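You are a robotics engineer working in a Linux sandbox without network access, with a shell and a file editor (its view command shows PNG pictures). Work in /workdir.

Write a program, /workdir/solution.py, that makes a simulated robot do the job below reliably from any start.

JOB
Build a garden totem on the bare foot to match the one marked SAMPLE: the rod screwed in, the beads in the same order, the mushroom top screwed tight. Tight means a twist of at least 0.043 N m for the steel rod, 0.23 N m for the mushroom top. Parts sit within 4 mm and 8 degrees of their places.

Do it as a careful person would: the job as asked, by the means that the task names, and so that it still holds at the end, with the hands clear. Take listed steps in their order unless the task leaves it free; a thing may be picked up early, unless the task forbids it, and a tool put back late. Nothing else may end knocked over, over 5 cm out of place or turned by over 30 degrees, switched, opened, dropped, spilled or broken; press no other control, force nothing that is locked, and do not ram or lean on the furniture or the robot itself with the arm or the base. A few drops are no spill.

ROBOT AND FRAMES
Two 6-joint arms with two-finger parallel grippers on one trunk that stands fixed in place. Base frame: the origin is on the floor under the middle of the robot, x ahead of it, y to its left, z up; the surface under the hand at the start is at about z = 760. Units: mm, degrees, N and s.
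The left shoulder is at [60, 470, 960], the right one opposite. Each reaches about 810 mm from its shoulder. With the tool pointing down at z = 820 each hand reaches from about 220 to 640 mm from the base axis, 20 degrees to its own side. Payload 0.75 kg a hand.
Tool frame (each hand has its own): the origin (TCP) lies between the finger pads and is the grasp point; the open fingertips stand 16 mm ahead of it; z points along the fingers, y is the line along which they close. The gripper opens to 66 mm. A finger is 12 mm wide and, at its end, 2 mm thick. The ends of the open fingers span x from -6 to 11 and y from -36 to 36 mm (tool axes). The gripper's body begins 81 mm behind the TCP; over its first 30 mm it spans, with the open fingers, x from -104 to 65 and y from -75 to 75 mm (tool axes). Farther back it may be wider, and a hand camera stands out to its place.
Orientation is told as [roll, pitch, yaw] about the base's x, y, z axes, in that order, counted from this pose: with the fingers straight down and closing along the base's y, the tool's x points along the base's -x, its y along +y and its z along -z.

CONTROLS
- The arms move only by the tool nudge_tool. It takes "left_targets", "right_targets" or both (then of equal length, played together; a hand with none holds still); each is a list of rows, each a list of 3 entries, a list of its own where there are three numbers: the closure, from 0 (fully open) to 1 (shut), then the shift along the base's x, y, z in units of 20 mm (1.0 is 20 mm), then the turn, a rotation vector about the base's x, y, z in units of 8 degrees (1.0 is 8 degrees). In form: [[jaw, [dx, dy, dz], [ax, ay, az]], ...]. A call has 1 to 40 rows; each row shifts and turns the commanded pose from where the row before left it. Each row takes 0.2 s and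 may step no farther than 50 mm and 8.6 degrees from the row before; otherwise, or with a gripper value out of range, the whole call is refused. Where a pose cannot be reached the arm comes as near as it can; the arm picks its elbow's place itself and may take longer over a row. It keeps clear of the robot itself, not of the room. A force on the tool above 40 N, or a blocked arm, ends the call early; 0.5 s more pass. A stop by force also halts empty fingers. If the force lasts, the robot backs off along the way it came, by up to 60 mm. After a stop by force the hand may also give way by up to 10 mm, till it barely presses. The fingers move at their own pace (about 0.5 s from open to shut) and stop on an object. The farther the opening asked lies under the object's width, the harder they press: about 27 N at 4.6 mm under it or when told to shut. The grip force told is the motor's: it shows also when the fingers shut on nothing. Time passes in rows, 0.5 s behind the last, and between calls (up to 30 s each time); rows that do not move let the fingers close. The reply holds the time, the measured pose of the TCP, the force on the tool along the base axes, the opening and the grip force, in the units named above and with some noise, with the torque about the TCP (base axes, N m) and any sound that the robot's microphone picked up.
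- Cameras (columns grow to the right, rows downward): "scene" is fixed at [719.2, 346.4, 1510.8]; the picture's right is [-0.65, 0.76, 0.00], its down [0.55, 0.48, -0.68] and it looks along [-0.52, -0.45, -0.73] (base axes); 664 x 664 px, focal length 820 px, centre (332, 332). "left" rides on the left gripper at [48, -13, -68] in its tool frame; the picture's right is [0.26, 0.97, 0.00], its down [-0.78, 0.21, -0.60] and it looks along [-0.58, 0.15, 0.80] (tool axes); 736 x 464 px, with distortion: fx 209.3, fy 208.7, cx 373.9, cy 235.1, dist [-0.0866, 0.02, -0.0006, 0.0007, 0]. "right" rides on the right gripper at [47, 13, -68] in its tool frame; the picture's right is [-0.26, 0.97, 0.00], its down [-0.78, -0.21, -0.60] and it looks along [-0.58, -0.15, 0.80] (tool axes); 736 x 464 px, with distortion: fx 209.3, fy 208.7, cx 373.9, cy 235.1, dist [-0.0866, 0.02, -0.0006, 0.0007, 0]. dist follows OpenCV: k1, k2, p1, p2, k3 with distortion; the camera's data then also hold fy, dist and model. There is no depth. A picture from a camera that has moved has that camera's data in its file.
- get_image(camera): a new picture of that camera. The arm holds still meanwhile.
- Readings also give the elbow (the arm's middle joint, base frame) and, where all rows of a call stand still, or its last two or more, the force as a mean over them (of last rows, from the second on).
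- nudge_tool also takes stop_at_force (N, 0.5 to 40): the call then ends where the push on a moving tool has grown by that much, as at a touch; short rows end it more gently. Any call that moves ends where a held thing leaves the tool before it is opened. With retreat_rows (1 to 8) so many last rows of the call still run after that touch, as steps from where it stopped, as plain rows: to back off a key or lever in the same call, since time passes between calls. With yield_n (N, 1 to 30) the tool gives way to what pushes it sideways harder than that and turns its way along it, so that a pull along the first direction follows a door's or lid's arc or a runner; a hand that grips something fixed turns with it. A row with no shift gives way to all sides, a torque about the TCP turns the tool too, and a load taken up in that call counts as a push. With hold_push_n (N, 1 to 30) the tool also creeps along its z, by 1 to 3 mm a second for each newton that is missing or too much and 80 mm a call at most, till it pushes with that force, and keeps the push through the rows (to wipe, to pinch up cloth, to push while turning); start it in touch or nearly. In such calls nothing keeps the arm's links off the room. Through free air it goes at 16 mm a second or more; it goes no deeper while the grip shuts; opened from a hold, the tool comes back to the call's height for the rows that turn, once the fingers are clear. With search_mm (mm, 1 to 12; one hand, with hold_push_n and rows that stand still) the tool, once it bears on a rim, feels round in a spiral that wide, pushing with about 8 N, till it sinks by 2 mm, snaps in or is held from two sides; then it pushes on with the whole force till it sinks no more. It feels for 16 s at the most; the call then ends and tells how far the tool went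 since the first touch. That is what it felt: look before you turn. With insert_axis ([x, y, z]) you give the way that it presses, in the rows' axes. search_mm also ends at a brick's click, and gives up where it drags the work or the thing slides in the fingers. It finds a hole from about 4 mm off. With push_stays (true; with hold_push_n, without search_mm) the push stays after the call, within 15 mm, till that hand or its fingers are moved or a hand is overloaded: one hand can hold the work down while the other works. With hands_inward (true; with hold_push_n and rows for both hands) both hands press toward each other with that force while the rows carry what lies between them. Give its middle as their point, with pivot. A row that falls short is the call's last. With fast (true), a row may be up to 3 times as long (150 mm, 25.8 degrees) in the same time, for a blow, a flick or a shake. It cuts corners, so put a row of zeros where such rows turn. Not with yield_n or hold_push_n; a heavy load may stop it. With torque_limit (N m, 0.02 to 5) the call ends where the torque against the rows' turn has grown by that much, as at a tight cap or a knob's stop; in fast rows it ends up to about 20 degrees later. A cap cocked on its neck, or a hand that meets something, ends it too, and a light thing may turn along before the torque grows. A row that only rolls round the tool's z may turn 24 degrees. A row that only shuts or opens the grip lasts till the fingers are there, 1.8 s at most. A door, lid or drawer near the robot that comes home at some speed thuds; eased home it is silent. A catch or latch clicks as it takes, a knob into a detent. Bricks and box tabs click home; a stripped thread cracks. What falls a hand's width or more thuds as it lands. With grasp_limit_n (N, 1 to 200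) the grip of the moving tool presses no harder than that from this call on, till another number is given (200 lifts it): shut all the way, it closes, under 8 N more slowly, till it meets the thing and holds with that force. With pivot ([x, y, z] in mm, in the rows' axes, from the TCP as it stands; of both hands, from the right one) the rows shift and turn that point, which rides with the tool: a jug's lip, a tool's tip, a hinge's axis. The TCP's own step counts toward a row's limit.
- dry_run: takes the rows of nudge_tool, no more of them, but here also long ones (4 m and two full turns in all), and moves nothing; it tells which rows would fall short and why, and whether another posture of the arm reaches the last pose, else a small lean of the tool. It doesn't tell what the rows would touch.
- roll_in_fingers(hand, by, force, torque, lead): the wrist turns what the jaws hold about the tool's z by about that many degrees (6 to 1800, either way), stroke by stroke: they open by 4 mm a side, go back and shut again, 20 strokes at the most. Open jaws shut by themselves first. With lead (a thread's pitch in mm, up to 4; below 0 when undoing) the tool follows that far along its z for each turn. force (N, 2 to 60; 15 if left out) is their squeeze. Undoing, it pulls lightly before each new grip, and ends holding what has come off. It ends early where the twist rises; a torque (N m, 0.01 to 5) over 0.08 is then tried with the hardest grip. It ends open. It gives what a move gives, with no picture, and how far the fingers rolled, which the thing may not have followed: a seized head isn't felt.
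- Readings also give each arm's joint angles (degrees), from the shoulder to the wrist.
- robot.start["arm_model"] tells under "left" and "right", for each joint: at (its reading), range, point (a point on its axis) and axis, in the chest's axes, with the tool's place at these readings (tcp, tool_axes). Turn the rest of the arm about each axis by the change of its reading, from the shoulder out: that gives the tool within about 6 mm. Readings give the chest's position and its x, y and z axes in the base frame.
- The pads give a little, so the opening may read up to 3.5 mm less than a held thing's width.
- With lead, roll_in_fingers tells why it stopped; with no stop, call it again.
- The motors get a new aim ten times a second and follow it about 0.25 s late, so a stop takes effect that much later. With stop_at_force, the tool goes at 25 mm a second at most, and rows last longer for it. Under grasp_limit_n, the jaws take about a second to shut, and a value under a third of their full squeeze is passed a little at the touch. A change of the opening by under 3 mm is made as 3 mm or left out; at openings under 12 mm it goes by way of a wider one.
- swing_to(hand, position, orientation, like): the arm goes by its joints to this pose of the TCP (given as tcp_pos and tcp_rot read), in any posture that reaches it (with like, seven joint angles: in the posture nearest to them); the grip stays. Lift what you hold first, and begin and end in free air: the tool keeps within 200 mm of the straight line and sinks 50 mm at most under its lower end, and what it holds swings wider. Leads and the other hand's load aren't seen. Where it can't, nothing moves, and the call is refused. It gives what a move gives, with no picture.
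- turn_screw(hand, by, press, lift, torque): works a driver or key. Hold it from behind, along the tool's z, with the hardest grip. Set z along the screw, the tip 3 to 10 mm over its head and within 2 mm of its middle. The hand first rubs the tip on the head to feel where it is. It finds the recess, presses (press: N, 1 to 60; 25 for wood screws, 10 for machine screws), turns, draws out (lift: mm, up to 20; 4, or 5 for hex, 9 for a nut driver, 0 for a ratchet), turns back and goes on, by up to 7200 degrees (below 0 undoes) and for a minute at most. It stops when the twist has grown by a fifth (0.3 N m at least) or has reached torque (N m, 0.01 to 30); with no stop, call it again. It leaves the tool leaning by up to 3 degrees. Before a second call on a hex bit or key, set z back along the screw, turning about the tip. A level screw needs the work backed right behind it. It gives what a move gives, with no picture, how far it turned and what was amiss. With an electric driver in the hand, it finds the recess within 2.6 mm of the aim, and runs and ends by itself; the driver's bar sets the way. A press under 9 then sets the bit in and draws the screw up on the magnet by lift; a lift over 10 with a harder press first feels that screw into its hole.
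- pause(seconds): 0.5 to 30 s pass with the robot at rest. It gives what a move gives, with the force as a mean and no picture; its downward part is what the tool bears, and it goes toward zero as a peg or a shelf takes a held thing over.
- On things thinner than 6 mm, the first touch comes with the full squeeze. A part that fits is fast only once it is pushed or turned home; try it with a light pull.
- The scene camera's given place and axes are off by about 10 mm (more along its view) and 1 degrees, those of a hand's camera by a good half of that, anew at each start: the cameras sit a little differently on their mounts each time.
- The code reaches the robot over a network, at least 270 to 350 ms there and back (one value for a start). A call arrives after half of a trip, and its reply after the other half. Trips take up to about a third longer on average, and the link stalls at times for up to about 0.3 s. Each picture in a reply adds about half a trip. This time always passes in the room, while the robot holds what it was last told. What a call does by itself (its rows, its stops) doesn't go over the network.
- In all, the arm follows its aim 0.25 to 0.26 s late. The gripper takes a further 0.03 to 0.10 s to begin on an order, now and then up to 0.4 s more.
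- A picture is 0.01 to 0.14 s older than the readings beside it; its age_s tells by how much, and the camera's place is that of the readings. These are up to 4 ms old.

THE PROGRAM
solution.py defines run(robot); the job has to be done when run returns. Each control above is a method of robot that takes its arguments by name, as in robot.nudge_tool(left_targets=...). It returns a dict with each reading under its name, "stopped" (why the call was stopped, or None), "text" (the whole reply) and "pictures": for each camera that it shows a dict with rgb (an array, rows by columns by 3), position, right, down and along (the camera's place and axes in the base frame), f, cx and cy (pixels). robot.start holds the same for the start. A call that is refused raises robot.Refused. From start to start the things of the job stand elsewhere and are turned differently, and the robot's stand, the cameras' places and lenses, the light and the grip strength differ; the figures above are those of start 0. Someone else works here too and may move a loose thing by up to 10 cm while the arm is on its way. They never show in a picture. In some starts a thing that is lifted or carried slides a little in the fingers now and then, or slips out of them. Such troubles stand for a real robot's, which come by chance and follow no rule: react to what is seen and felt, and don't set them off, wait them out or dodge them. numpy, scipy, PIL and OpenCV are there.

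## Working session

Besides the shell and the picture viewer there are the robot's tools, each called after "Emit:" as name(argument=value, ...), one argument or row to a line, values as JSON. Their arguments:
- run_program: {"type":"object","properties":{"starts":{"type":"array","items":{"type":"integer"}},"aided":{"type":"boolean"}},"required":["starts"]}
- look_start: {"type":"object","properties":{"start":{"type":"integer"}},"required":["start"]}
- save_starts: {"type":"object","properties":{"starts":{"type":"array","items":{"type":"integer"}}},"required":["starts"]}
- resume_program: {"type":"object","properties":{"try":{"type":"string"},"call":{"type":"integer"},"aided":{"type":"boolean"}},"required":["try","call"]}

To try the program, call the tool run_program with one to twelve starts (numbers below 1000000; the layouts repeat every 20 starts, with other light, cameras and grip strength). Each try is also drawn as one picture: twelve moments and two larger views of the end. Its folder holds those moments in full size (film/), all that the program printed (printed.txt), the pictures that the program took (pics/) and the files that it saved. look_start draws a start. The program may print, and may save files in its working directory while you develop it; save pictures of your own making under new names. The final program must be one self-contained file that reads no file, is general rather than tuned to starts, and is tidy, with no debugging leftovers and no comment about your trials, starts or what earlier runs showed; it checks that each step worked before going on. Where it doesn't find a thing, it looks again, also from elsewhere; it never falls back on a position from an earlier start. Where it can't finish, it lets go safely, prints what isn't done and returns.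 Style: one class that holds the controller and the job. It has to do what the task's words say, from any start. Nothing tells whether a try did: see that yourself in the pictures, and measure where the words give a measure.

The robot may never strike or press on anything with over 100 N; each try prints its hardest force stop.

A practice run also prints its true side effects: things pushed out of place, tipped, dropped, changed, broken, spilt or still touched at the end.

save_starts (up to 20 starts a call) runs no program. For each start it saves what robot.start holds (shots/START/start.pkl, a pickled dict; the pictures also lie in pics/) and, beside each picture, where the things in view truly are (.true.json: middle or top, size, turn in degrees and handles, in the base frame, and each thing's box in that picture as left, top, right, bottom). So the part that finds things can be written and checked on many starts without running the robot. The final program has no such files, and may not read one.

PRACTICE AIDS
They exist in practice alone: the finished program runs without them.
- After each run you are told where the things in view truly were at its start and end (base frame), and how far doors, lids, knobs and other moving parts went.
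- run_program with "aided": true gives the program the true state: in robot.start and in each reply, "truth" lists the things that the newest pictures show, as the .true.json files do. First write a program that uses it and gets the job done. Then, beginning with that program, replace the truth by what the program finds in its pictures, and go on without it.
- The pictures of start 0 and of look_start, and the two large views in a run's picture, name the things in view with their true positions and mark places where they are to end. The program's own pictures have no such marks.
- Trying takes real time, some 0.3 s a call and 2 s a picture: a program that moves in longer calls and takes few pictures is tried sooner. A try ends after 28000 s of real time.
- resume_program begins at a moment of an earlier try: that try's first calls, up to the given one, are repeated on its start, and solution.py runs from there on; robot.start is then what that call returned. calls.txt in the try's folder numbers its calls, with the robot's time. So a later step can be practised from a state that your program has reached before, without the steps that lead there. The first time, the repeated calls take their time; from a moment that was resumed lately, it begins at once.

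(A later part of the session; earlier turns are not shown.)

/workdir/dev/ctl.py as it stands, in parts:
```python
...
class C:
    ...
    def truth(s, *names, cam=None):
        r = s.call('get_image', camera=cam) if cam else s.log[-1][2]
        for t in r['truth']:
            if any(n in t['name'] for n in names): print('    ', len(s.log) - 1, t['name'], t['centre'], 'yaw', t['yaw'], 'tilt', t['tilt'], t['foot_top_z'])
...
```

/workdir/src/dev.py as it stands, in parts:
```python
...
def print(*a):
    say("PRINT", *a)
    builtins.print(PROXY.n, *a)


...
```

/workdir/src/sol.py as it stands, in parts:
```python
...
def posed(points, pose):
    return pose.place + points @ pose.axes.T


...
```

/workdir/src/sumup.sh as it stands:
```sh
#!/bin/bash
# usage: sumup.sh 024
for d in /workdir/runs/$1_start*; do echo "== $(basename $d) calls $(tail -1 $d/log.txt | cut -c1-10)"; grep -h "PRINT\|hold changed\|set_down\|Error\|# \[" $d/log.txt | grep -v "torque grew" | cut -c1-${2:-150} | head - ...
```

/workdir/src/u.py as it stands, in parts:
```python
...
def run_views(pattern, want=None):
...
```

Emit:
run_program(
  starts=[6,8,9,10,11,12,14,17,18,19],
  aided=true,
)

```text
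start 6: the program ran to its end; ended at 782 s after 454 calls; force stops 0; side effects: none; picture: runs/024_start6/film.png
truly, at the start (base frame, mm): blue bead middle [306.0, -317.0, 785.0], turned -117.0 degrees; yellow bead middle [308.0, 71.0, 768.0], turned 58.0 degrees; green bead middle [321.0, -419.0, 788.0], turned 47.0 degrees; pink bead middle [271.0, -199.0, 778.0], turned -116.0 degrees; purple bead middle [249.0, -8.0, 783.0], turned 154.0 degrees; steel rod middle [365.0, -285.0, 842.0], turned -90.0 degrees; mushroom top middle [378.0, -118.0, 790.0], turned 85.0 degrees; sample totem middle [407.0, -385.0, 866.0], turned -90.0 degrees; bare totem foot middle [375.0, -200.0, 785.0], turned -90.0 degrees; totem board middle [345.0, -200.0, 780.0], turned -90.0 degrees
truly, at the end (base frame, mm): blue bead middle [376.0, -200.0, 815.0], turned -92.0 degrees; yellow bead middle [376.0, -200.0, 838.0], turned 15.0 degrees; green bead middle [376.0, -201.0, 863.0], turned 115.0 degrees; pink bead middle [376.0, -201.0, 889.0], turned -121.0 degrees; purple bead middle [376.0, -201.0, 909.0], turned 130.0 degrees; steel rod middle [375.0, -200.0, 862.0], turned -36.0 degrees; mushroom top middle [375.0, -200.0, 942.0], turned -62.0 degrees; sample totem middle [407.0, -385.0, 866.0], turned -90.0 degrees; bare totem foot middle [375.0, -200.0, 785.0], turned -89.0 degrees
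truly, parts that move: phone side button slides from 0 (shut) to 1 (open) mm: -0 at the start, -0 to -0 on the way, -0 at the end
62 Trouble: the steel rod doesn't go in
430 Trouble: no free way for the right arm
432 Trouble: the right arm doesn't get where it should
435 Trouble: no free way for the right arm
437 Trouble: no free way for the right arm
439 Trouble: no free way for the right arm
441 Trouble: no free way for the right arm
441 Not done: screwing the top tight
443 Trouble: no free way for the right arm
445 Trouble: no free way for the right arm
447 Trouble: no free way for the right arm
449 Trouble: no free way for the right arm
451 Trouble: the right arm doesn't get where it should
454 Trouble: the right arm doesn't get where it should

start 8: the program ran to its end; ended at 403 s after 287 calls; force stops 0; side effects: none; picture: runs/024_start8/film.png
truly, at the start (base frame, mm): blue bead middle [314.0, 73.0, 785.0], turned -24.0 degrees; yellow bead middle [424.0, 65.0, 778.0], turned 66.0 degrees; green bead middle [296.0, -96.0, 788.0], turned 5.0 degrees; pink bead middle [408.0, 145.0, 778.0], turned 88.0 degrees; purple bead middle [486.0, 134.0, 783.0], turned 172.0 degrees; steel rod middle [415.0, -135.0, 842.0], turned -90.0 degrees; mushroom top middle [293.0, -7.0, 790.0], turned -123.0 degrees; bare totem foot middle [425.0, -50.0, 785.0], turned -90.0 degrees; sample totem middle [457.0, -235.0, 866.0], turned -90.0 degrees; totem board middle [395.0, -50.0, 780.0], turned -90.0 degrees; phone middle [659.0, 183.0, 765.0], turned -126.0 degrees; painted plate middle [699.0, -118.0, 771.0], turned -90.0 degrees
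truly, at the end (base frame, mm): blue bead middle [314.0, 73.0, 785.0], turned -24.0 degrees; yellow bead middle [424.0, 65.0, 778.0], turned 66.0 degrees; green bead middle [296.0, -96.0, 788.0], turned 5.0 degrees; pink bead middle [408.0, 145.0, 778.0], turned 88.0 degrees; purple bead middle [486.0, 134.0, 783.0], turned 172.0 degrees; steel rod middle [321.0, -84.0, 774.0], turned -19.0 degrees; mushroom top middle [293.0, -7.0, 790.0], turned -123.0 degrees; sample totem middle [457.0, -235.0, 866.0], turned -90.0 degrees
69 Trouble: the steel rod doesn't go in
109 Trouble: the steel rod doesn't go in
162 Trouble: the steel rod doesn't go in
216 Trouble: the steel rod doesn't go in
261 Trouble: the steel rod doesn't go in
278 Trouble: the steel rod can't be held upright
278 Not done: standing the rod in the foot, screwing the rod tight, threading the blue bead, threading the yellow bead, threading the green bead, threading the pink bead, threading the purple bead, setting the top on the rod, screwing the top tight

start 9: the program ran to its end; ended at 1043 s after 484 calls; force stops 0; side effects: none; picture: runs/024_start9/film.png
truly, at the start (base frame, mm): blue bead middle [439.0, -23.0, 785.0], turned -19.0 degrees; yellow bead middle [375.0, 160.0, 775.0], turned -100.0 degrees; green bead middle [468.0, -123.0, 788.0], turned 126.0 degrees; pink bead middle [507.0, 176.0, 778.0], turned -101.0 degrees; purple bead middle [362.0, -134.0, 773.0], turned 143.0 degrees; steel rod middle [515.0, -35.0, 842.0], turned -90.0 degrees; mushroom top middle [439.0, 70.0, 790.0], turned 1.0 degrees; totem board middle [495.0, 50.0, 780.0], turned -90.0 degrees; bare totem foot middle [525.0, 50.0, 785.0], turned -90.0 degrees; sample totem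 middle [557.0, -135.0, 866.0], turned -90.0 degrees
truly, at the end (base frame, mm): blue bead middle [525.0, 50.0, 815.0], turned 31.0 degrees; yellow bead middle [526.0, 50.0, 838.0], turned 0.0 degrees; green bead middle [526.0, 50.0, 863.0], turned 141.0 degrees; pink bead middle [526.0, 50.0, 889.0], turned -106.0 degrees; purple bead middle [526.0, 50.0, 909.0], turned -162.0 degrees; mushroom top middle [526.0, 49.0, 942.0], turned -88.0 degrees
369 Trouble: the mushroom top doesn't keep still

start 10: the program ran to its end; ended at 897 s after 514 calls; force stops 0; side effects: none; picture: runs/024_start10/film.png
truly, at the start (base frame, mm): blue bead middle [306.0, -134.0, 785.0], turned 2.0 degrees; yellow bead middle [425.0, 201.0, 773.0], turned 107.0 degrees; green bead middle [470.0, -150.0, 788.0], turned -137.0 degrees; pink bead middle [267.0, 134.0, 773.0], turned 167.0 degrees; purple bead middle [416.0, 123.0, 783.0], turned -10.0 degrees; steel rod middle [415.0, -135.0, 842.0], turned -90.0 degrees; mushroom top middle [298.0, -27.0, 790.0], turned -89.0 degrees; sample totem middle [457.0, -235.0, 866.0], turned -90.0 degrees; bare totem foot middle [425.0, -50.0, 785.0], turned -90.0 degrees; totem board middle [395.0, -50.0, 780.0], turned -90.0 degrees; phone middle [659.0, 183.0, 765.0], turned -126.0 degrees
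truly, at the end (base frame, mm): blue bead middle [425.0, -50.0, 815.0], turned 20.0 degrees; yellow bead middle [425.0, -51.0, 838.0], turned -8.0 degrees; green bead middle [425.0, -51.0, 863.0], turned -56.0 degrees; pink bead middle [426.0, -50.0, 889.0], turned -42.0 degrees; purple bead middle [425.0, -50.0, 909.0], turned -21.0 degrees; mushroom top middle [426.0, -50.0, 942.0], turned -165.0 degrees; sample totem middle [457.0, -235.0, 866.0], turned -90.0 degrees
truly, parts that move: phone side button slides from 0 (shut) to 1 (open) mm: -0 at the start, -0 to -0 on the way, -0 at the end
179 Trouble: the blue bead doesn't go in
196 Trouble: the blue bead doesn't go in
213 Trouble: the blue bead can't be held upright
231 Trouble: the blue bead doesn't go in
254 Trouble: the blue bead doesn't go in
491 Trouble: no free way for the right arm
493 Trouble: the right arm doesn't get where it should
496 Trouble: no free way for the right arm
498 Trouble: no free way for the right arm
500 Trouble: no free way for the right arm
502 Trouble: no free way for the right arm
502 Not done: screwing the top tight
504 Trouble: no free way for the right arm
506 Trouble: no free way for the right arm
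508 Trouble: no free way for the right arm
510 Trouble: no free way for the right arm
512 Trouble: no free way for the right arm
514 Trouble: the right arm doesn't get where it should

start 11: the program ran to its end; ended at 1018 s after 494 calls; force stops 0; side effects: none; picture: runs/024_start11/film.png
truly, at the start (base frame, mm): blue bead middle [376.0, -123.0, 783.0], turned 149.0 degrees; yellow bead middle [515.0, 275.0, 768.0], turned 118.0 degrees; green bead middle [408.0, -205.0, 788.0], turned -89.0 degrees; pink bead middle [436.0, 148.0, 778.0], turned 105.0 degrees; purple bead middle [439.0, 23.0, 783.0], turned 107.0 degrees; steel rod middle [515.0, -85.0, 842.0], turned -90.0 degrees; mushroom top middle [540.0, 128.0, 790.0], turned -49.0 degrees; totem board middle [495.0, 0.0, 780.0], turned -90.0 degrees; bare totem foot middle [525.0, 0.0, 785.0], turned -90.0 degrees; sample totem middle [557.0, -185.0, 866.0], turned -90.0 degrees
truly, at the end (base frame, mm): blue bead middle [525.0, 1.0, 815.0], turned -154.0 degrees; yellow bead middle [526.0, 0.0, 838.0], turned -19.0 degrees; green bead middle [526.0, 0.0, 863.0], turned 2.0 degrees; pink bead middle [526.0, 0.0, 889.0], turned -143.0 degrees; purple bead middle [526.0, 0.0, 909.0], turned 77.0 degrees; mushroom top middle [525.0, 1.0, 942.0], turned -152.0 degrees

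start 12: the program ran to its end; ended at 800 s after 446 calls; force stops 0; side effects: none; picture: runs/024_start12/film.png
truly, at the start (base frame, mm): blue bead middle [323.0, 215.0, 782.0], turned 130.0 degrees; yellow bead middle [344.0, 96.0, 778.0], turned 158.0 degrees; green bead middle [351.0, -105.0, 788.0], turned -94.0 degrees; pink bead middle [558.0, 347.0, 774.0], turned -3.0 degrees; purple bead middle [430.0, -81.0, 783.0], turned -153.0 degrees; steel rod middle [465.0, 15.0, 842.0], turned -90.0 degrees; mushroom top middle [518.0, 209.0, 790.0], turned 74.0 degrees; sample totem middle [507.0, -85.0, 866.0], turned -90.0 degrees; totem board middle [445.0, 100.0, 780.0], turned -90.0 degrees; bare totem foot middle [475.0, 100.0, 785.0], turned -90.0 degrees
truly, at the end (base frame, mm): blue bead middle [476.0, 99.0, 815.0], turned -119.0 degrees; yellow bead middle [475.0, 99.0, 838.0], turned 174.0 degrees; green bead middle [475.0, 99.0, 863.0], turned -69.0 degrees; pink bead middle [475.0, 100.0, 889.0], turned -99.0 degrees; purple bead middle [476.0, 99.0, 909.0], turned -137.0 degrees; mushroom top middle [476.0, 99.0, 942.0], turned -10.0 degrees
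423 Trouble: no free way for the left arm
425 Trouble: the left arm doesn't get where it should
428 Trouble: no free way for the left arm
430 Trouble: no free way for the left arm
432 Trouble: no free way for the left arm
434 Trouble: no free way for the left arm
434 Not done: screwing the top tight
436 Trouble: no free way for the left arm
438 Trouble: no free way for the left arm
440 Trouble: no free way for the left arm
442 Trouble: no free way for the left arm
444 Trouble: no free way for the left arm
446 Trouble: the left arm doesn't get where it should

start 14: the program ran to its end; ended at 1005 s after 517 calls; force stops 0; side effects: none; picture: runs/024_start14/film.png
truly, at the start (base frame, mm): blue bead middle [372.0, -32.0, 781.0], turned 61.0 degrees; yellow bead middle [373.0, 318.0, 768.0], turned -120.0 degrees; green bead middle [463.0, -209.0, 778.0], turned 92.0 degrees; pink bead middle [437.0, 138.0, 778.0], turned -8.0 degrees; purple bead middle [404.0, -162.0, 783.0], turned 52.0 degrees; steel rod middle [515.0, -35.0, 842.0], turned -90.0 degrees; mushroom top middle [530.0, 200.0, 790.0], turned 168.0 degrees; totem board middle [495.0, 50.0, 780.0], turned -90.0 degrees; bare totem foot middle [525.0, 50.0, 785.0], turned -90.0 degrees; sample totem middle [557.0, -135.0, 866.0], turned -90.0 degrees
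truly, at the end (base frame, mm): blue bead middle [526.0, 51.0, 815.0], turned 173.0 degrees; yellow bead middle [525.0, 50.0, 838.0], turned 98.0 degrees; green bead middle [526.0, 50.0, 863.0], turned 7.0 degrees; pink bead middle [525.0, 51.0, 889.0], turned -52.0 degrees; purple bead middle [526.0, 51.0, 909.0], turned 71.0 degrees; mushroom top middle [525.0, 50.0, 942.0], turned 45.0 degrees
241 Trouble: the yellow bead doesn't go in

start 17: the program ran to its end; ended at 503 s after 285 calls; force stops 0; side effects: none; picture: runs/024_start17/film.png
truly, at the start (base frame, mm): blue bead middle [380.0, -9.0, 785.0], turned -142.0 degrees; yellow bead middle [562.0, 151.0, 776.0], turned -70.0 degrees; green bead middle [370.0, -108.0, 788.0], turned -104.0 degrees; pink bead middle [340.0, 303.0, 773.0], turned 85.0 degrees; purple bead middle [366.0, 98.0, 783.0], turned 127.0 degrees; steel rod middle [465.0, -35.0, 842.0], turned -90.0 degrees; mushroom top middle [436.0, 251.0, 790.0], turned -152.0 degrees; sample totem middle [507.0, -135.0, 866.0], turned -90.0 degrees; bare totem foot middle [475.0, 50.0, 785.0], turned -90.0 degrees; totem board middle [445.0, 50.0, 780.0], turned -90.0 degrees
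truly, at the end (base frame, mm): blue bead middle [380.0, -9.0, 785.0], turned -142.0 degrees; yellow bead middle [562.0, 151.0, 776.0], turned -70.0 degrees; green bead middle [370.0, -108.0, 788.0], turned -104.0 degrees; pink bead middle [340.0, 303.0, 773.0], turned 85.0 degrees; purple bead middle [366.0, 98.0, 783.0], turned 127.0 degrees; steel rod middle [415.0, 190.0, 774.0], turned -127.0 degrees; mushroom top middle [436.0, 251.0, 790.0], turned -152.0 degrees
65 Trouble: the rod's end isn't felt
98 Trouble: the rod's end isn't felt
129 Trouble: the rod's end isn't felt
162 Trouble: the rod's end isn't felt
202 Trouble: the steel rod isn't found
212 Trouble: the steel rod doesn't show on the totem
230 Trouble: the fingers missed the steel rod
238 Trouble: the steel rod doesn't show on the totem
256 Trouble: the fingers missed the steel rod
274 Trouble: the fingers missed the steel rod
282 Trouble: the steel rod doesn't show on the totem
282 Not done: screwing the rod tight, threading the blue bead, threading the yellow bead, threading the green bead, threading the pink bead, threading the purple bead, setting the top on the rod, screwing the top tight

start 18: the program ran to its end; ended at 984 s after 573 calls; force stops 0; side effects: none; picture: runs/024_start18/film.png
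truly, at the start (base frame, mm): blue bead middle [295.0, -80.0, 785.0], turned 80.0 degrees; yellow bead middle [365.0, 55.0, 778.0], turned 179.0 degrees; green bead middle [474.0, -141.0, 788.0], turned 84.0 degrees; pink bead middle [349.0, 211.0, 768.0], turned -41.0 degrees; purple bead middle [264.0, 96.0, 773.0], turned 149.0 degrees; steel rod middle [415.0, -135.0, 842.0], turned -90.0 degrees; mushroom top middle [566.0, 131.0, 781.0], turned -69.0 degrees; sample totem middle [457.0, -235.0, 866.0], turned -90.0 degrees; bare totem foot middle [425.0, -50.0, 785.0], turned -90.0 degrees; totem board middle [395.0, -50.0, 780.0], turned -90.0 degrees; phone middle [659.0, 183.0, 765.0], turned -126.0 degrees
truly, at the end (base frame, mm): blue bead middle [426.0, -49.0, 815.0], turned 73.0 degrees; yellow bead middle [426.0, -49.0, 838.0], turned 170.0 degrees; green bead middle [424.0, -50.0, 863.0], turned -178.0 degrees; pink bead middle [425.0, -50.0, 889.0], turned 176.0 degrees; purple bead middle [426.0, -49.0, 909.0], turned -79.0 degrees; mushroom top middle [425.0, -49.0, 942.0], turned -30.0 degrees; sample totem middle [457.0, -234.0, 866.0], turned -90.0 degrees; bare totem foot middle [425.0, -49.0, 785.0], turned -89.0 degrees; totem board middle [395.0, -49.0, 780.0], turned -90.0 degrees
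truly, parts that move: phone side button slides from 0 (shut) to 1 (open) mm: -0 at the start, -0 to -0 on the way, -0 at the end
67 Trouble: the steel rod doesn't go in
255 Trouble: the blue bead doesn't show on the totem
409 Trouble: the mushroom top doesn't keep still
549 Trouble: no free way for the right arm
551 Trouble: the right arm doesn't get where it should
554 Trouble: no free way for the right arm
556 Trouble: no free way for the right arm
558 Trouble: no free way for the right arm
560 Trouble: no free way for the right arm
560 Not done: screwing the top tight
562 Trouble: no free way for the right arm
564 Trouble: no free way for the right arm
566 Trouble: no free way for the right arm
568 Trouble: no free way for the right arm
570 Trouble: the right arm doesn't get where it should
573 Trouble: the right arm doesn't get where it should

start 19: the program ran to its end; ended at 548 s after 274 calls; force stops 0; side effects: none; picture: runs/024_start19/film.png
truly, at the start (base frame, mm): blue bead middle [614.0, -295.0, 782.0], turned -63.0 degrees; yellow bead middle [544.0, -25.0, 778.0], turned -71.0 degrees; green bead middle [528.0, -163.0, 788.0], turned -105.0 degrees; pink bead middle [333.0, 26.0, 768.0], turned -122.0 degrees; purple bead middle [443.0, -141.0, 773.0], turned -92.0 degrees; steel rod middle [672.0, -156.0, 842.0], turned -45.0 degrees; mushroom top middle [480.0, 77.0, 790.0], turned 172.0 degrees; totem board middle [598.0, -110.0, 780.0], turned -45.0 degrees; bare totem foot middle [619.0, -88.0, 785.0], turned -45.0 degrees; phone middle [619.0, 242.0, 765.0], turned -81.0 degrees; sample totem middle [772.0, -197.0, 866.0], turned -45.0 degrees
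truly, at the end (base frame, mm): blue bead middle [614.0, -295.0, 782.0], turned -63.0 degrees; yellow bead middle [539.0, -21.0, 778.0], turned -72.0 degrees; green bead middle [528.0, -163.0, 788.0], turned -105.0 degrees; pink bead middle [333.0, 26.0, 768.0], turned -122.0 degrees; purple bead middle [443.0, -141.0, 773.0], turned -92.0 degrees; steel rod middle [409.0, 1.0, 774.0], turned 159.0 degrees; mushroom top middle [480.0, 77.0, 790.0], turned 172.0 degrees
100 Trouble: the steel rod doesn't go in
151 Trouble: the steel rod isn't found
185 Trouble: the steel rod isn't found
219 Trouble: the steel rod isn't found
231 Trouble: the steel rod doesn't show on the totem
239 Trouble: the steel rod doesn't show on the totem
247 Trouble: the steel rod doesn't show on the totem
255 Trouble: the steel rod doesn't show on the totem
263 Trouble: the steel rod doesn't show on the totem
271 Trouble: the steel rod doesn't show on the totem
271 Not done: screwing the rod tight, threading the blue bead, threading the yellow bead, threading the green bead, threading the pink bead, threading the purple bead, setting the top on the rod, screwing the top tight
```

```bash
/workdir/src/sumup.sh 024
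```

```text
== 024_start10 calls  514   897
 160   318      hold changed pose([ 2.4 -0.   7.2] z[-0.52, -0.0, -0.85]) -> pose([2.8 0.6 4.8] z[-0.48, -0.12, -0.87] q0.28) est [  6.1   5.8 199.4]
 162   320      hold changed pose([2.8 0.6 4.8] z[-0.48, -0.12, -0.87] q0.28) -> pose([ 2.6 -0.1  6.6] z[-0.52, -0.02, -0.85] q0.41) est [  1.9  -0.3 
 179   342      hold changed pose([ 2.6 -0.1  6.6] z[-0.52, -0.02, -0.85] q0.41) -> pose([2.8 0.7 4.3] z[-0.48, -0.14, -0.87] q0.27) est [ -0.4   1.3 
 179   342 PRINT Trouble: the blue bead doesn't go in
 182   346      hold changed pose([2.8 0.7 4.3] z[-0.48, -0.14, -0.87] q0.27) -> pose([ 2.7 -0.   6.3] z[-0.52, -0.02, -0.85] q0.35) est [  0.7  -0.  
 196   364      hold changed pose([ 2.7 -0.   6.3] z[-0.52, -0.02, -0.85] q0.35) -> pose([2.8 0.7 4.4] z[-0.48, -0.14, -0.86] q0.27) est [  0.3   0.8 
 196   364 PRINT Trouble: the blue bead doesn't go in
 199   369      hold changed pose([2.8 0.7 4.4] z[-0.48, -0.14, -0.86] q0.27) -> pose([ 2.6 -0.   6.8] z[-0.53, -0.01, -0.85] q0.45) est [  1.4  -3.3 
== 024_start11 calls  494  1018
== 024_start12 calls  446   800
 422   767    # ['left hand out of reach, approached as far as the arm can: row 3 (row 3: joint 6 at its end (1 is at the shoulder); short by 1.0 mm a
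 423   768 PRINT Trouble: no free way for the left arm
 425   770    # ['left hand out of reach, approached as far as the arm can: row 1 (row 1: joint 6 at its end (1 is at the shoulder); short by 2.0 mm a
 425   770 PRINT Trouble: the left arm doesn't get where it should
 428   774 PRINT Trouble: no free way for the left arm
 430   777 PRINT Trouble: no free way for the left arm
 432   780 PRINT Trouble: no free way for the left arm
 434   783 PRINT Trouble: no free way for the left arm
== 024_start14 calls  517  1004
 241   476      hold changed pose([ 5.3  0.  11.8] z[-0.42, -0.0, -0.91]) -> pose([ 5.3  0.2 12.2] z[-0.52, -0.02, -0.86] q0.49) est [  1.5  -1.8 194.
 241   476 PRINT Trouble: the yellow bead doesn't go in
== 024_start17 calls  285   503
  22    40      hold changed pose([ -9.2  -0.  -18.3] z[-0.42, 0.0, -0.91]) -> pose([ -9.3   0.5 -19.7] z[-0.36, -0.01, -0.93] q0.67) est [  0.    0.9
  65    98 PRINT Trouble: the rod's end isn't felt
  68   102      hold changed pose([ 9.8  0.8 30.6] z[-0.36, -0.01, -0.93]) -> pose([10.8  0.5 29.3] z[-0.4, 0.0, -0.92] q0.44) est [  0.5   0.2 192.7]
  98   141 PRINT Trouble: the rod's end isn't felt
 129   182 PRINT Trouble: the rod's end isn't felt
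 132   186      hold changed pose([10.8  0.5 29.3] z[-0.4, 0.0, -0.92] q0.44) -> pose([12.   0.3 28.8] z[-0.43, 0.01, -0.9] q0.43) est [ -0.9   0.8 19
 162   226 PRINT Trouble: the rod's end isn't felt
 165   229      hold changed pose([12.   0.3 28.8] z[-0.43, 0.01, -0.9] q0.43) -> pose([ 4.2  1.6 31.1] z[-0.1, -0.04, -0.99] q0.43) est [  7.6  -3.1 
== 024_start18 calls  573   984
  26    48      hold changed pose([ -7.4  -0.  -14.8] z[-0.43, 0.0, -0.9]) -> pose([ -7.4  -0.3 -15.5] z[-0.37, 0.0, -0.93] q0.77) est [ -1.8  -0.7 18
  67    98      hold changed pose([ -7.6  -0.3 -15.8] z[-0.37, 0.0, -0.93]) -> pose([ -8.4  -0.3 -14.9] z[-0.45, -0.0, -0.89] q0.77) est [  0.6   1.4 
  67    98 PRINT Trouble: the steel rod doesn't go in
 255   434 PRINT Trouble: the blue bead doesn't show on the totem
 409   693 PRINT Trouble: the mushroom top doesn't keep still
 449   772   set_down left -> None 
 548   952    # ['right hand out of reach, approached as far as the arm can: row 3 (row 3: joint 6 at its end (1 is at the shoulder); short by 1.0 mm 
 549   954 PRINT Trouble: no free way for the right arm
== 024_start19 calls  274   547
  24    42      hold changed pose([-12.4  -0.  -11.8] z[-0.66, -0.0, -0.76]) -> pose([-11.8  -1.3 -12.3] z[-0.61, 0.0, -0.8] q0.68) est [ -0.4   2.  1
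  26    45      hold changed pose([-11.8  -1.3 -12.3] z[-0.61, 0.0, -0.8] q0.68) -> pose([-13.9  -1.4 -13.3] z[-0.58, 0.01, -0.82] q0.68) est [  0.5  
 100   135      hold changed pose([-12.4  -1.4 -11.3] z[-0.58, 0.01, -0.82]) -> pose([-15.4  -1.5  -9.1] z[-0.7, 0.0, -0.71] q0.67) est [  3.5  -0.8 1
 100   135 PRINT Trouble: the steel rod doesn't go in
 103   140      hold changed pose([-15.4  -1.5  -9.1] z[-0.7, 0.0, -0.71] q0.67) -> pose([-14.3  -1.3 -12.5] z[-0.59, 0.01, -0.81] q0.76) est [ -4.   
 115   156      hold changed pose([27.1 -2.1 44.4] z[-0.59, 0.01, -0.81]) -> pose([16.7 -2.6 49.6] z[-0.37, 0.02, -0.93] q0.50) est [ 11.9  -3.2 194.3
 122   170   set_down right -> None 
 151   248 PRINT Trouble: the steel rod isn't found
== 024_start6 calls  454   782
  24    45      hold changed pose([ -7.8   0.  -15.3] z[-0.43, 0.0, -0.9]) -> pose([ -7.8  -0.2 -17. ] z[-0.36, 0.01, -0.93] q0.80) est [ -0.7   0.5 1
  62    93      hold changed pose([ -7.2  -0.2 -15.4] z[-0.36, 0.01, -0.93]) -> pose([ -7.6  -0.2 -14.6] z[-0.44, 0.0, -0.9] q0.81) est [ -0.7  -0.8 1
  62    93 PRINT Trouble: the steel rod doesn't go in
 429   748    # ['right hand out of reach, approached as far as the arm can: row 4 (row 4: joint 6 at its end (1 is at the shoulder); short by 2.0 mm 
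 430   750 PRINT Trouble: no free way for the right arm
 432   752    # ['right hand out of reach, approached as far as the arm can: row 1 (row 1: joint 6 at its end (1 is at the shoulder); short by 3.0 mm 
 432   752 PRINT Trouble: the right arm doesn't get where it should
 435   756 PRINT Trouble: no free way for the right arm
== 024_start8 calls  287   402
  27    50      hold changed pose([ -7.5  -0.  -14.7] z[-0.43, 0.0, -0.9]) -> pose([ -4.5   0.2 -16.5] z[-0.29, 0.03, -0.96] q0.57) est [ -1.9  -3.2 1
  69   103      hold changed pose([ -4.5   0.2 -16.3] z[-0.29, 0.03, -0.96]) -> pose([ -6.1   0.2 -15.8] z[-0.38, 0.03, -0.93] q0.59) est [  2.3   2.1
  69   103 PRINT Trouble: the steel rod doesn't go in
 109   155      hold changed pose([ -6.1   0.2 -15.7] z[-0.38, 0.03, -0.93]) -> pose([ -9.6  -0.8 -14. ] z[-0.5, -0.0, -0.86] q0.63) est [  3.6   2.6 
 109   155 PRINT Trouble: the steel rod doesn't go in
 112   160      hold changed pose([ -9.6  -0.8 -14. ] z[-0.5, -0.0, -0.86] q0.63) -> pose([ -7.4   0.1 -15.8] z[-0.37, 0.03, -0.93] q0.60) est [ -2.1 
 162   223      hold changed pose([ -7.3   0.1 -15.3] z[-0.37, 0.03, -0.93]) -> pose([ -8.7   0.1 -14.7] z[-0.44, 0.03, -0.9] q0.62) est [  0.4   1.  
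 162   223 PRINT Trouble: the steel rod doesn't go in
== 024_start9 calls  484  1043
 369   754 PRINT Trouble: the mushroom top doesn't keep still
```

```bash
cd /workdir/runs; awk '$1>=20 && $1<=66' 024_start17/log.txt | cut -c1-190 | grep -v "sight\|  look"; echo; awk '$1>=22 && $1<=112' 024_start8/log.txt | cut -c1-190 | grep -v "sight\|  look" | head -30; echo;  awk '$1>=156 && $1<=197' 024_start10/log.txt | cut -c1-200 | grep -v "sight"
```

```text
  20    37   pick_up steel rod -> left | true [ -9. -87. 190.] t1 y-90
  22    40      held steel rod est [ -0.    0.3 193.7] t0 true [ -1.   1. 193.] t1 y-85 foot [ 0.  0. 15.] t0 y-90 w 6.7
  22    40      hold changed pose([ -9.2  -0.  -18.3] z[-0.42, 0.0, -0.91]) -> pose([ -9.3   0.5 -19.7] z[-0.36, -0.01, -0.93] q0.67) est [  0.    0.9 195. ]
  24    44      held steel rod est [ -0.3  -1.  195.3] t0 true [ -2.  -1. 193.] t3 y-85 foot [ 0.  0. 15.] t0 y-90 w 6.7
  34    56      held steel rod est [ 10.2   8.1 155.8] t0 true [  8.   9. 154.] t3 y-85 foot [ 0.  0. 15.] t0 y-90 w 6.7
  35    59      length felt [19.1  0.3 50.3]
  37    61      held steel rod est [ -0.2  -1.2 192.9] t0 true [ -2.  -1. 245.] t3 y-85 foot [ 0.  0. 15.] t0 y-90 w 6.7
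  65    98 PRINT Trouble: the rod's end isn't felt
  66    99   recover -> None 

  23    42   approach steel rod -> pose([ -8.2 -85.2  55.6] z[0.39, 0.07, -0.92]) | true [-10. -85.  72.] t0 y-90
  25    47   pick_up steel rod -> right | true [-10. -87. 182.] t1 y-90
  27    50      held steel rod est [  0.6  -0.7 190.7] t0 true [ -1.  -3. 191.] t2 y-51 foot [ 0.  0. 15.] t0 y-90 w 6.7
  27    50      hold changed pose([ -7.5  -0.  -14.7] z[-0.43, 0.0, -0.9]) -> pose([ -4.5   0.2 -16.5] z[-0.29, 0.03, -0.96] q0.57) est [ -1.9  -3.2 190.9]
  29    53      held steel rod est [ -0.5  -0.4 190.8] t0 true [  1.   0. 191.] t7 y-51 foot [ 0.  0. 15.] t0 y-90 w 6.7
  54    85      held steel rod est [ -8.    9.4 102.2] t0 true [ -6.  10. 102.] t9 y-54 foot [ 0.  0. 15.] t0 y-90 w 6.7
  55    87      length felt [ 0.  -0.   0.2]
  57    88      held steel rod est [  0.5  -0.9 105.8] t0 true [  2.   0. 106.] t10 y-54 foot [ 0.  0. 15.] t0 y-90 w 6.7
  67   101      held steel rod est [ -0.4   1.1 101.6] t0 true [  2.   3. 102.] t11 y-55 foot [ 0.  0. 15.] t0 y-90 w 6.7
  67   101   touch [0. 0. 0.] got 0.4 end [-0.   1.4 29.6] F [-1.9 -1.8  7.1] true [  2.   3. 102.] t11 y-55 foot [ 0.  0. 15.] t0 y-90
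  69   103      held steel rod est [  1.2   0.8 123.3] t0 true [  4.   2. 123.] t11 y-55 foot [ 0.  0. 15.] t0 y-90 w 6.7
  69   103      hold changed pose([ -4.5   0.2 -16.3] z[-0.29, 0.03, -0.96]) -> pose([ -6.1   0.2 -15.8] z[-0.38, 0.03, -0.93] q0.59) est [  2.3   2.1 123.3]
  69   103 PRINT Trouble: the steel rod doesn't go in
  70   106   recover -> None 
  72   108      held steel rod est [ -1.2  -0.9 192.5] t0 true [  0.  -1. 193.] t6 y-55 foot [ 0.  0. 15.] t0 y-90 w 6.7
  96   138      held steel rod est [ -9.2   8.1 102.1] t0 true [ -8.   9. 102.] t6 y-55 foot [ 0.  0. 15.] t0 y-90 w 6.7
  97   141      length felt [ 0.1 -0.   0.1]
  99   142      held steel rod est [  0.3  -1.3 105.4] t0 true [  2.  -1. 106.] t7 y-56 foot [ 0.  0. 15.] t0 y-90 w 6.7
 107   152      held steel rod est [  1.    0.3 101.7] t0 true [  2.   1. 102.] t6 y-55 foot [ 0.  0. 15.] t0 y-90 w 6.7
 107   152   touch [0. 0. 0.] got 0.3 end [ 1.2  0.6 29.7] F [-2.5 -1.9  7. ] true [  2.   1. 102.] t6 y-55 foot [ 0.  0. 15.] t0 y-90
 109   155      held steel rod est [  0.3   0.3 120.9] t0 true [  2.   1. 121.] t7 y-55 foot [ 0.  0. 15.] t0 y-90 w 6.7
 109   155      hold changed pose([ -6.1   0.2 -15.7] z[-0.38, 0.03, -0.93]) -> pose([ -9.6  -0.8 -14. ] z[-0.5, -0.0, -0.86] q0.63) est [  3.6   2.6 120.6]
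 109   155 PRINT Trouble: the steel rod doesn't go in
 110   157   recover -> None 
 112   160      held steel rod est [  0.3  -0.1 191.6] t0 true [ -1.  -2. 192.] t1 y-56 foot [ 0.  0. 15.] t0 y-90 w 6.7
 112   160      hold changed pose([ -9.6  -0.8 -14. ] z[-0.5, -0.0, -0.86] q0.63) -> pose([ -7.4   0.1 -15.8] z[-0.37, 0.03, -0.93] q0.60) est [ -2.1  -1.6 192. ]

 156   310   look left q0.39 at [-119.4  -81.9   22.3] dq [-0.1  0.3  0.   1.   0.7  0.5] foot [-0.4  0.2] cpu 0.2 | 
 156   310   approach blue bead -> pose([-119.9  -82.6   22.6] z[0.18, -0.5, -0.85]) | true [-119.  -84.   15.] t0 y2
 158   314   pick_up blue bead -> left | true [-118.  -83.   53.] t0 y2
 160   318   look left q0.61 at [  5.5   5.6 204.9] dq [-0.1  0.2 -0.1  0.7  0.8  0.9] foot [-0.   0.2] cpu 0.2 | gr [-0.3 -0.9 -0. ] t0/0 q0.55
 160   318      held blue bead est [  6.5   4.2 197.5] t0 true [  6.   4. 197.] t0 y18 foot [ 0.  0. 15.] t0 y-91 w 47.9
 160   318      hold changed pose([ 2.4 -0.   7.2] z[-0.52, -0.0, -0.85]) -> pose([2.8 0.6 4.8] z[-0.48, -0.12, -0.87] q0.28) est [  6.1   5.8 199.4]
 162   320   look left q0.61 at [  1.8   0.9 203.1] dq [-0.1  0.3 -0.1  0.6  0.7  1. ] foot [0.1 0.2] cpu 0.2 | gr [-0.3  0.   1.3] t5/0 q0.65
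 162   320      held blue bead est [  1.7   0.9 197.5] t0 true [  2.  -1. 196.] t7 y32 foot [ 0.  0. 15.] t0 y-91 w 47.9
 162   320      hold changed pose([2.8 0.6 4.8] z[-0.48, -0.12, -0.87] q0.28) -> pose([ 2.6 -0.1  6.6] z[-0.52, -0.02, -0.85] q0.41) est [  1.9  -0.3 196.1]
 164   324   look left q0.62 at [ -1.2   0.8 200.6] dq [-0.   0.2 -0.1  0.6  0.8  1. ] foot [0.  0.2] cpu 0.2 | gr [-0.1 -0.6 -0.1] t0/0 q0.55
 164   324      held blue bead est [ -0.7  -0.3 193.6] t0 true [ -1.  -1. 193.] t1 y17 foot [ 0.  0. 15.] t0 y-91 w 47.9
 166   326   look left q0.60 at [ -1.6  -0.2 190.7] dq [-0.1  0.3 -0.1  0.6  0.8  1. ] foot [0.1 0.3] cpu 0.2 | gr [-0.3 -0.2  0.9] t8/0 q0.61
 166   326      held blue bead est [ -1.1  -1.4 183.7] t0 true [ -1.  -2. 183.] t1 y17 foot [ 0.  0. 15.] t0 y-91 w 47.9
 177   340   look left q0.62 at [  0.1   0.5 182.9] dq [-0.   0.3 -0.1  0.6  0.9  1. ] foot [0.2 0.1] cpu 0.2 | gr [ 0.3 -1.5 -0.4] t6/0 q0.64
 177   340      held blue bead est [  0.7  -0.7 175.9] t0 true [  0.  -1. 173.] t1 y17 foot [ 0.  0. 15.] t0 y-91 w 47.9
 177   340   touch [0. 0. 0.] got 3.1 end [  0.8  -0.7 160.9] F [ 4.5 -3.7  9.5] true [  0.  -1. 173.] t1 y17 foot [ 0.  0. 15.] t0 y-91
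 179   342   look left q0.62 at [ -0.8   0.9 206.4] dq [-0.   0.2 -0.2  0.5  0.7  1.1] foot [0.1 0.1] cpu 0.2 | gr [-0.2 -0.7 -0.1] t0/0 q0.57
 179   342      held blue bead est [ -0.3  -0.3 199.4] t0 true [  0.  -1. 200.] t1 y17 foot [ 0.  0. 15.] t0 y-91 w 47.9
 179   342      hold changed pose([ 2.6 -0.1  6.6] z[-0.52, -0.02, -0.85] q0.41) -> pose([2.8 0.7 4.3] z[-0.48, -0.14, -0.87] q0.27) est [ -0.4   1.3 201.3]
 179   342 PRINT Trouble: the blue bead doesn't go in
 180   344   recover -> None 
 182   346   look left q0.61 at [  0.8   1.1 200.8] dq [-0.   0.2 -0.1  0.5  0.8  1.1] foot [0.1 0.3] cpu 0.2 | gr [-0.1 -0.5 -0.1] t0/0 q0.53
 182   346      held blue bead est [  0.5   1.4 195.6] t0 true [  1.  -1. 193.] t9 y32 foot [ 0.  0. 15.] t0 y-91 w 47.9
 182   346      hold changed pose([2.8 0.7 4.3] z[-0.48, -0.14, -0.87] q0.27) -> pose([ 2.7 -0.   6.3] z[-0.52, -0.02, -0.85] q0.35) est [  0.7  -0.  194. ]
 184   349   look left q0.62 at [ -2.2  -0.  199.5] dq [-0.   0.2 -0.1  0.5  0.8  1. ] foot [0.1 0.2] cpu 0.2 | gr [ 0.2 -0.4 -0. ] t0/0 q0.61
 184   349      held blue bead est [ -1.8  -0.9 192.7] t0 true [ -2.  -2. 192.] t2 y17 foot [ 0.  0. 15.] t0 y-91 w 47.9
 186   352   look left q0.63 at [ -2.5   0.7 187.2] dq [-0.   0.3 -0.1  0.5  0.8  1.1] foot [0.2 0.2] cpu 0.2 | gr [-0.2 -0.9  0.2] t6/0 q0.61
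 186   352      held blue bead est [ -2.1  -0.2 180.4] t0 true [ -2.  -1. 180.] t2 y17 foot [ 0.  0. 15.] t0 y-91 w 47.9
 194   362   look left q0.60 at [  0.2   0.7 181.2] dq [-0.   0.3 -0.2  0.5  0.8  1.1] foot [0.2 0.2] cpu 0.2 | gr [ 0.1 -0.9 -0.1] t0/0 q0.53
 194   362      held blue bead est [  0.6  -0.2 174.5] t0 true [  1.  -1. 174.] t1 y17 foot [ 0.  0. 15.] t0 y-91 w 47.9
 194   362   touch [0. 0. 0.] got 4.5 end [  0.6  -0.2 159.5] F [ 1.5 -1.6  2.3] true [  1.  -1. 174.] t1 y17 foot [ 0.  0. 15.] t0 y-91
 196   364   look left q0.62 at [ -0.1   0.4 205.9] dq [-0.   0.3 -0.2  0.5  0.8  1.1] foot [0.1 0.1] cpu 0.2 | gr [-0.   0.   0.9] t5/0 q0.66
 196   364      held blue bead est [  0.3  -0.5 199.2] t0 true [  0.  -2. 199.] t2 y17 foot [ 0.  0. 15.] t0 y-91 w 47.9
 196   364      hold changed pose([ 2.7 -0.   6.3] z[-0.52, -0.02, -0.85] q0.35) -> pose([2.8 0.7 4.4] z[-0.48, -0.14, -0.86] q0.27) est [  0.3   0.8 200.7]
 196   364 PRINT Trouble: the blue bead doesn't go in
 197   367   recover -> None 
```

```bash
cd /workdir/src && cat > t22.py <<'EOF'
from u import *
np.set_printoptions(precision=1)
R=run_views('0[12]*')
last=None; n=0; E=[]
for r in R:
    key=(r.dir,r.part)
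    if r.part and key!=last and r.part in r.truth and r.truth[r.part]['age']==0 and r.dir.split('/')[-1]>='016':
        tool=Record(**r.tool); h=Record(**r.held); t=r.truth[r.part]
        d=(t['p']-posed(h.place,tool)); ti=np.degrees(np.arccos(abs((tool.axes@h.axes)[2,2]))); tt=min(t['tilt'],180-t['tilt']); n+=1; E.append(d@tool.axes)
        if np.linalg.norm(d)>3 or abs(tt-ti)>4: print(r.tag,r.part,d@tool.axes,'tilt est %d true %d'%(ti,tt))
    last=key
print(n,np.median(np.abs(E),0))
EOF
python3 t22.py
```

```text
018/0:288 pink bead [ 1.1 -1.  -2.7] tilt est 0 true 0
018/7:207 yellow bead [-3.4 -0.4 -1.8] tilt est 0 true 0
020/1:204 green bead [-1.1 -0.3  0.4] tilt est 0 true 5
020/16:347 pink bead [ 1.2 -0.4  2.9] tilt est 0 true 0
021/0:33 steel rod [19.   0.  29.3] tilt est 1 true 0
024/14:284 green bead [ 0.3 -1.6  2.8] tilt est 0 true 1
024/19:24 steel rod [ 2.7 -0.2 -1.6] tilt est 0 true 2
124 [0.7 0.5 0.7]
```

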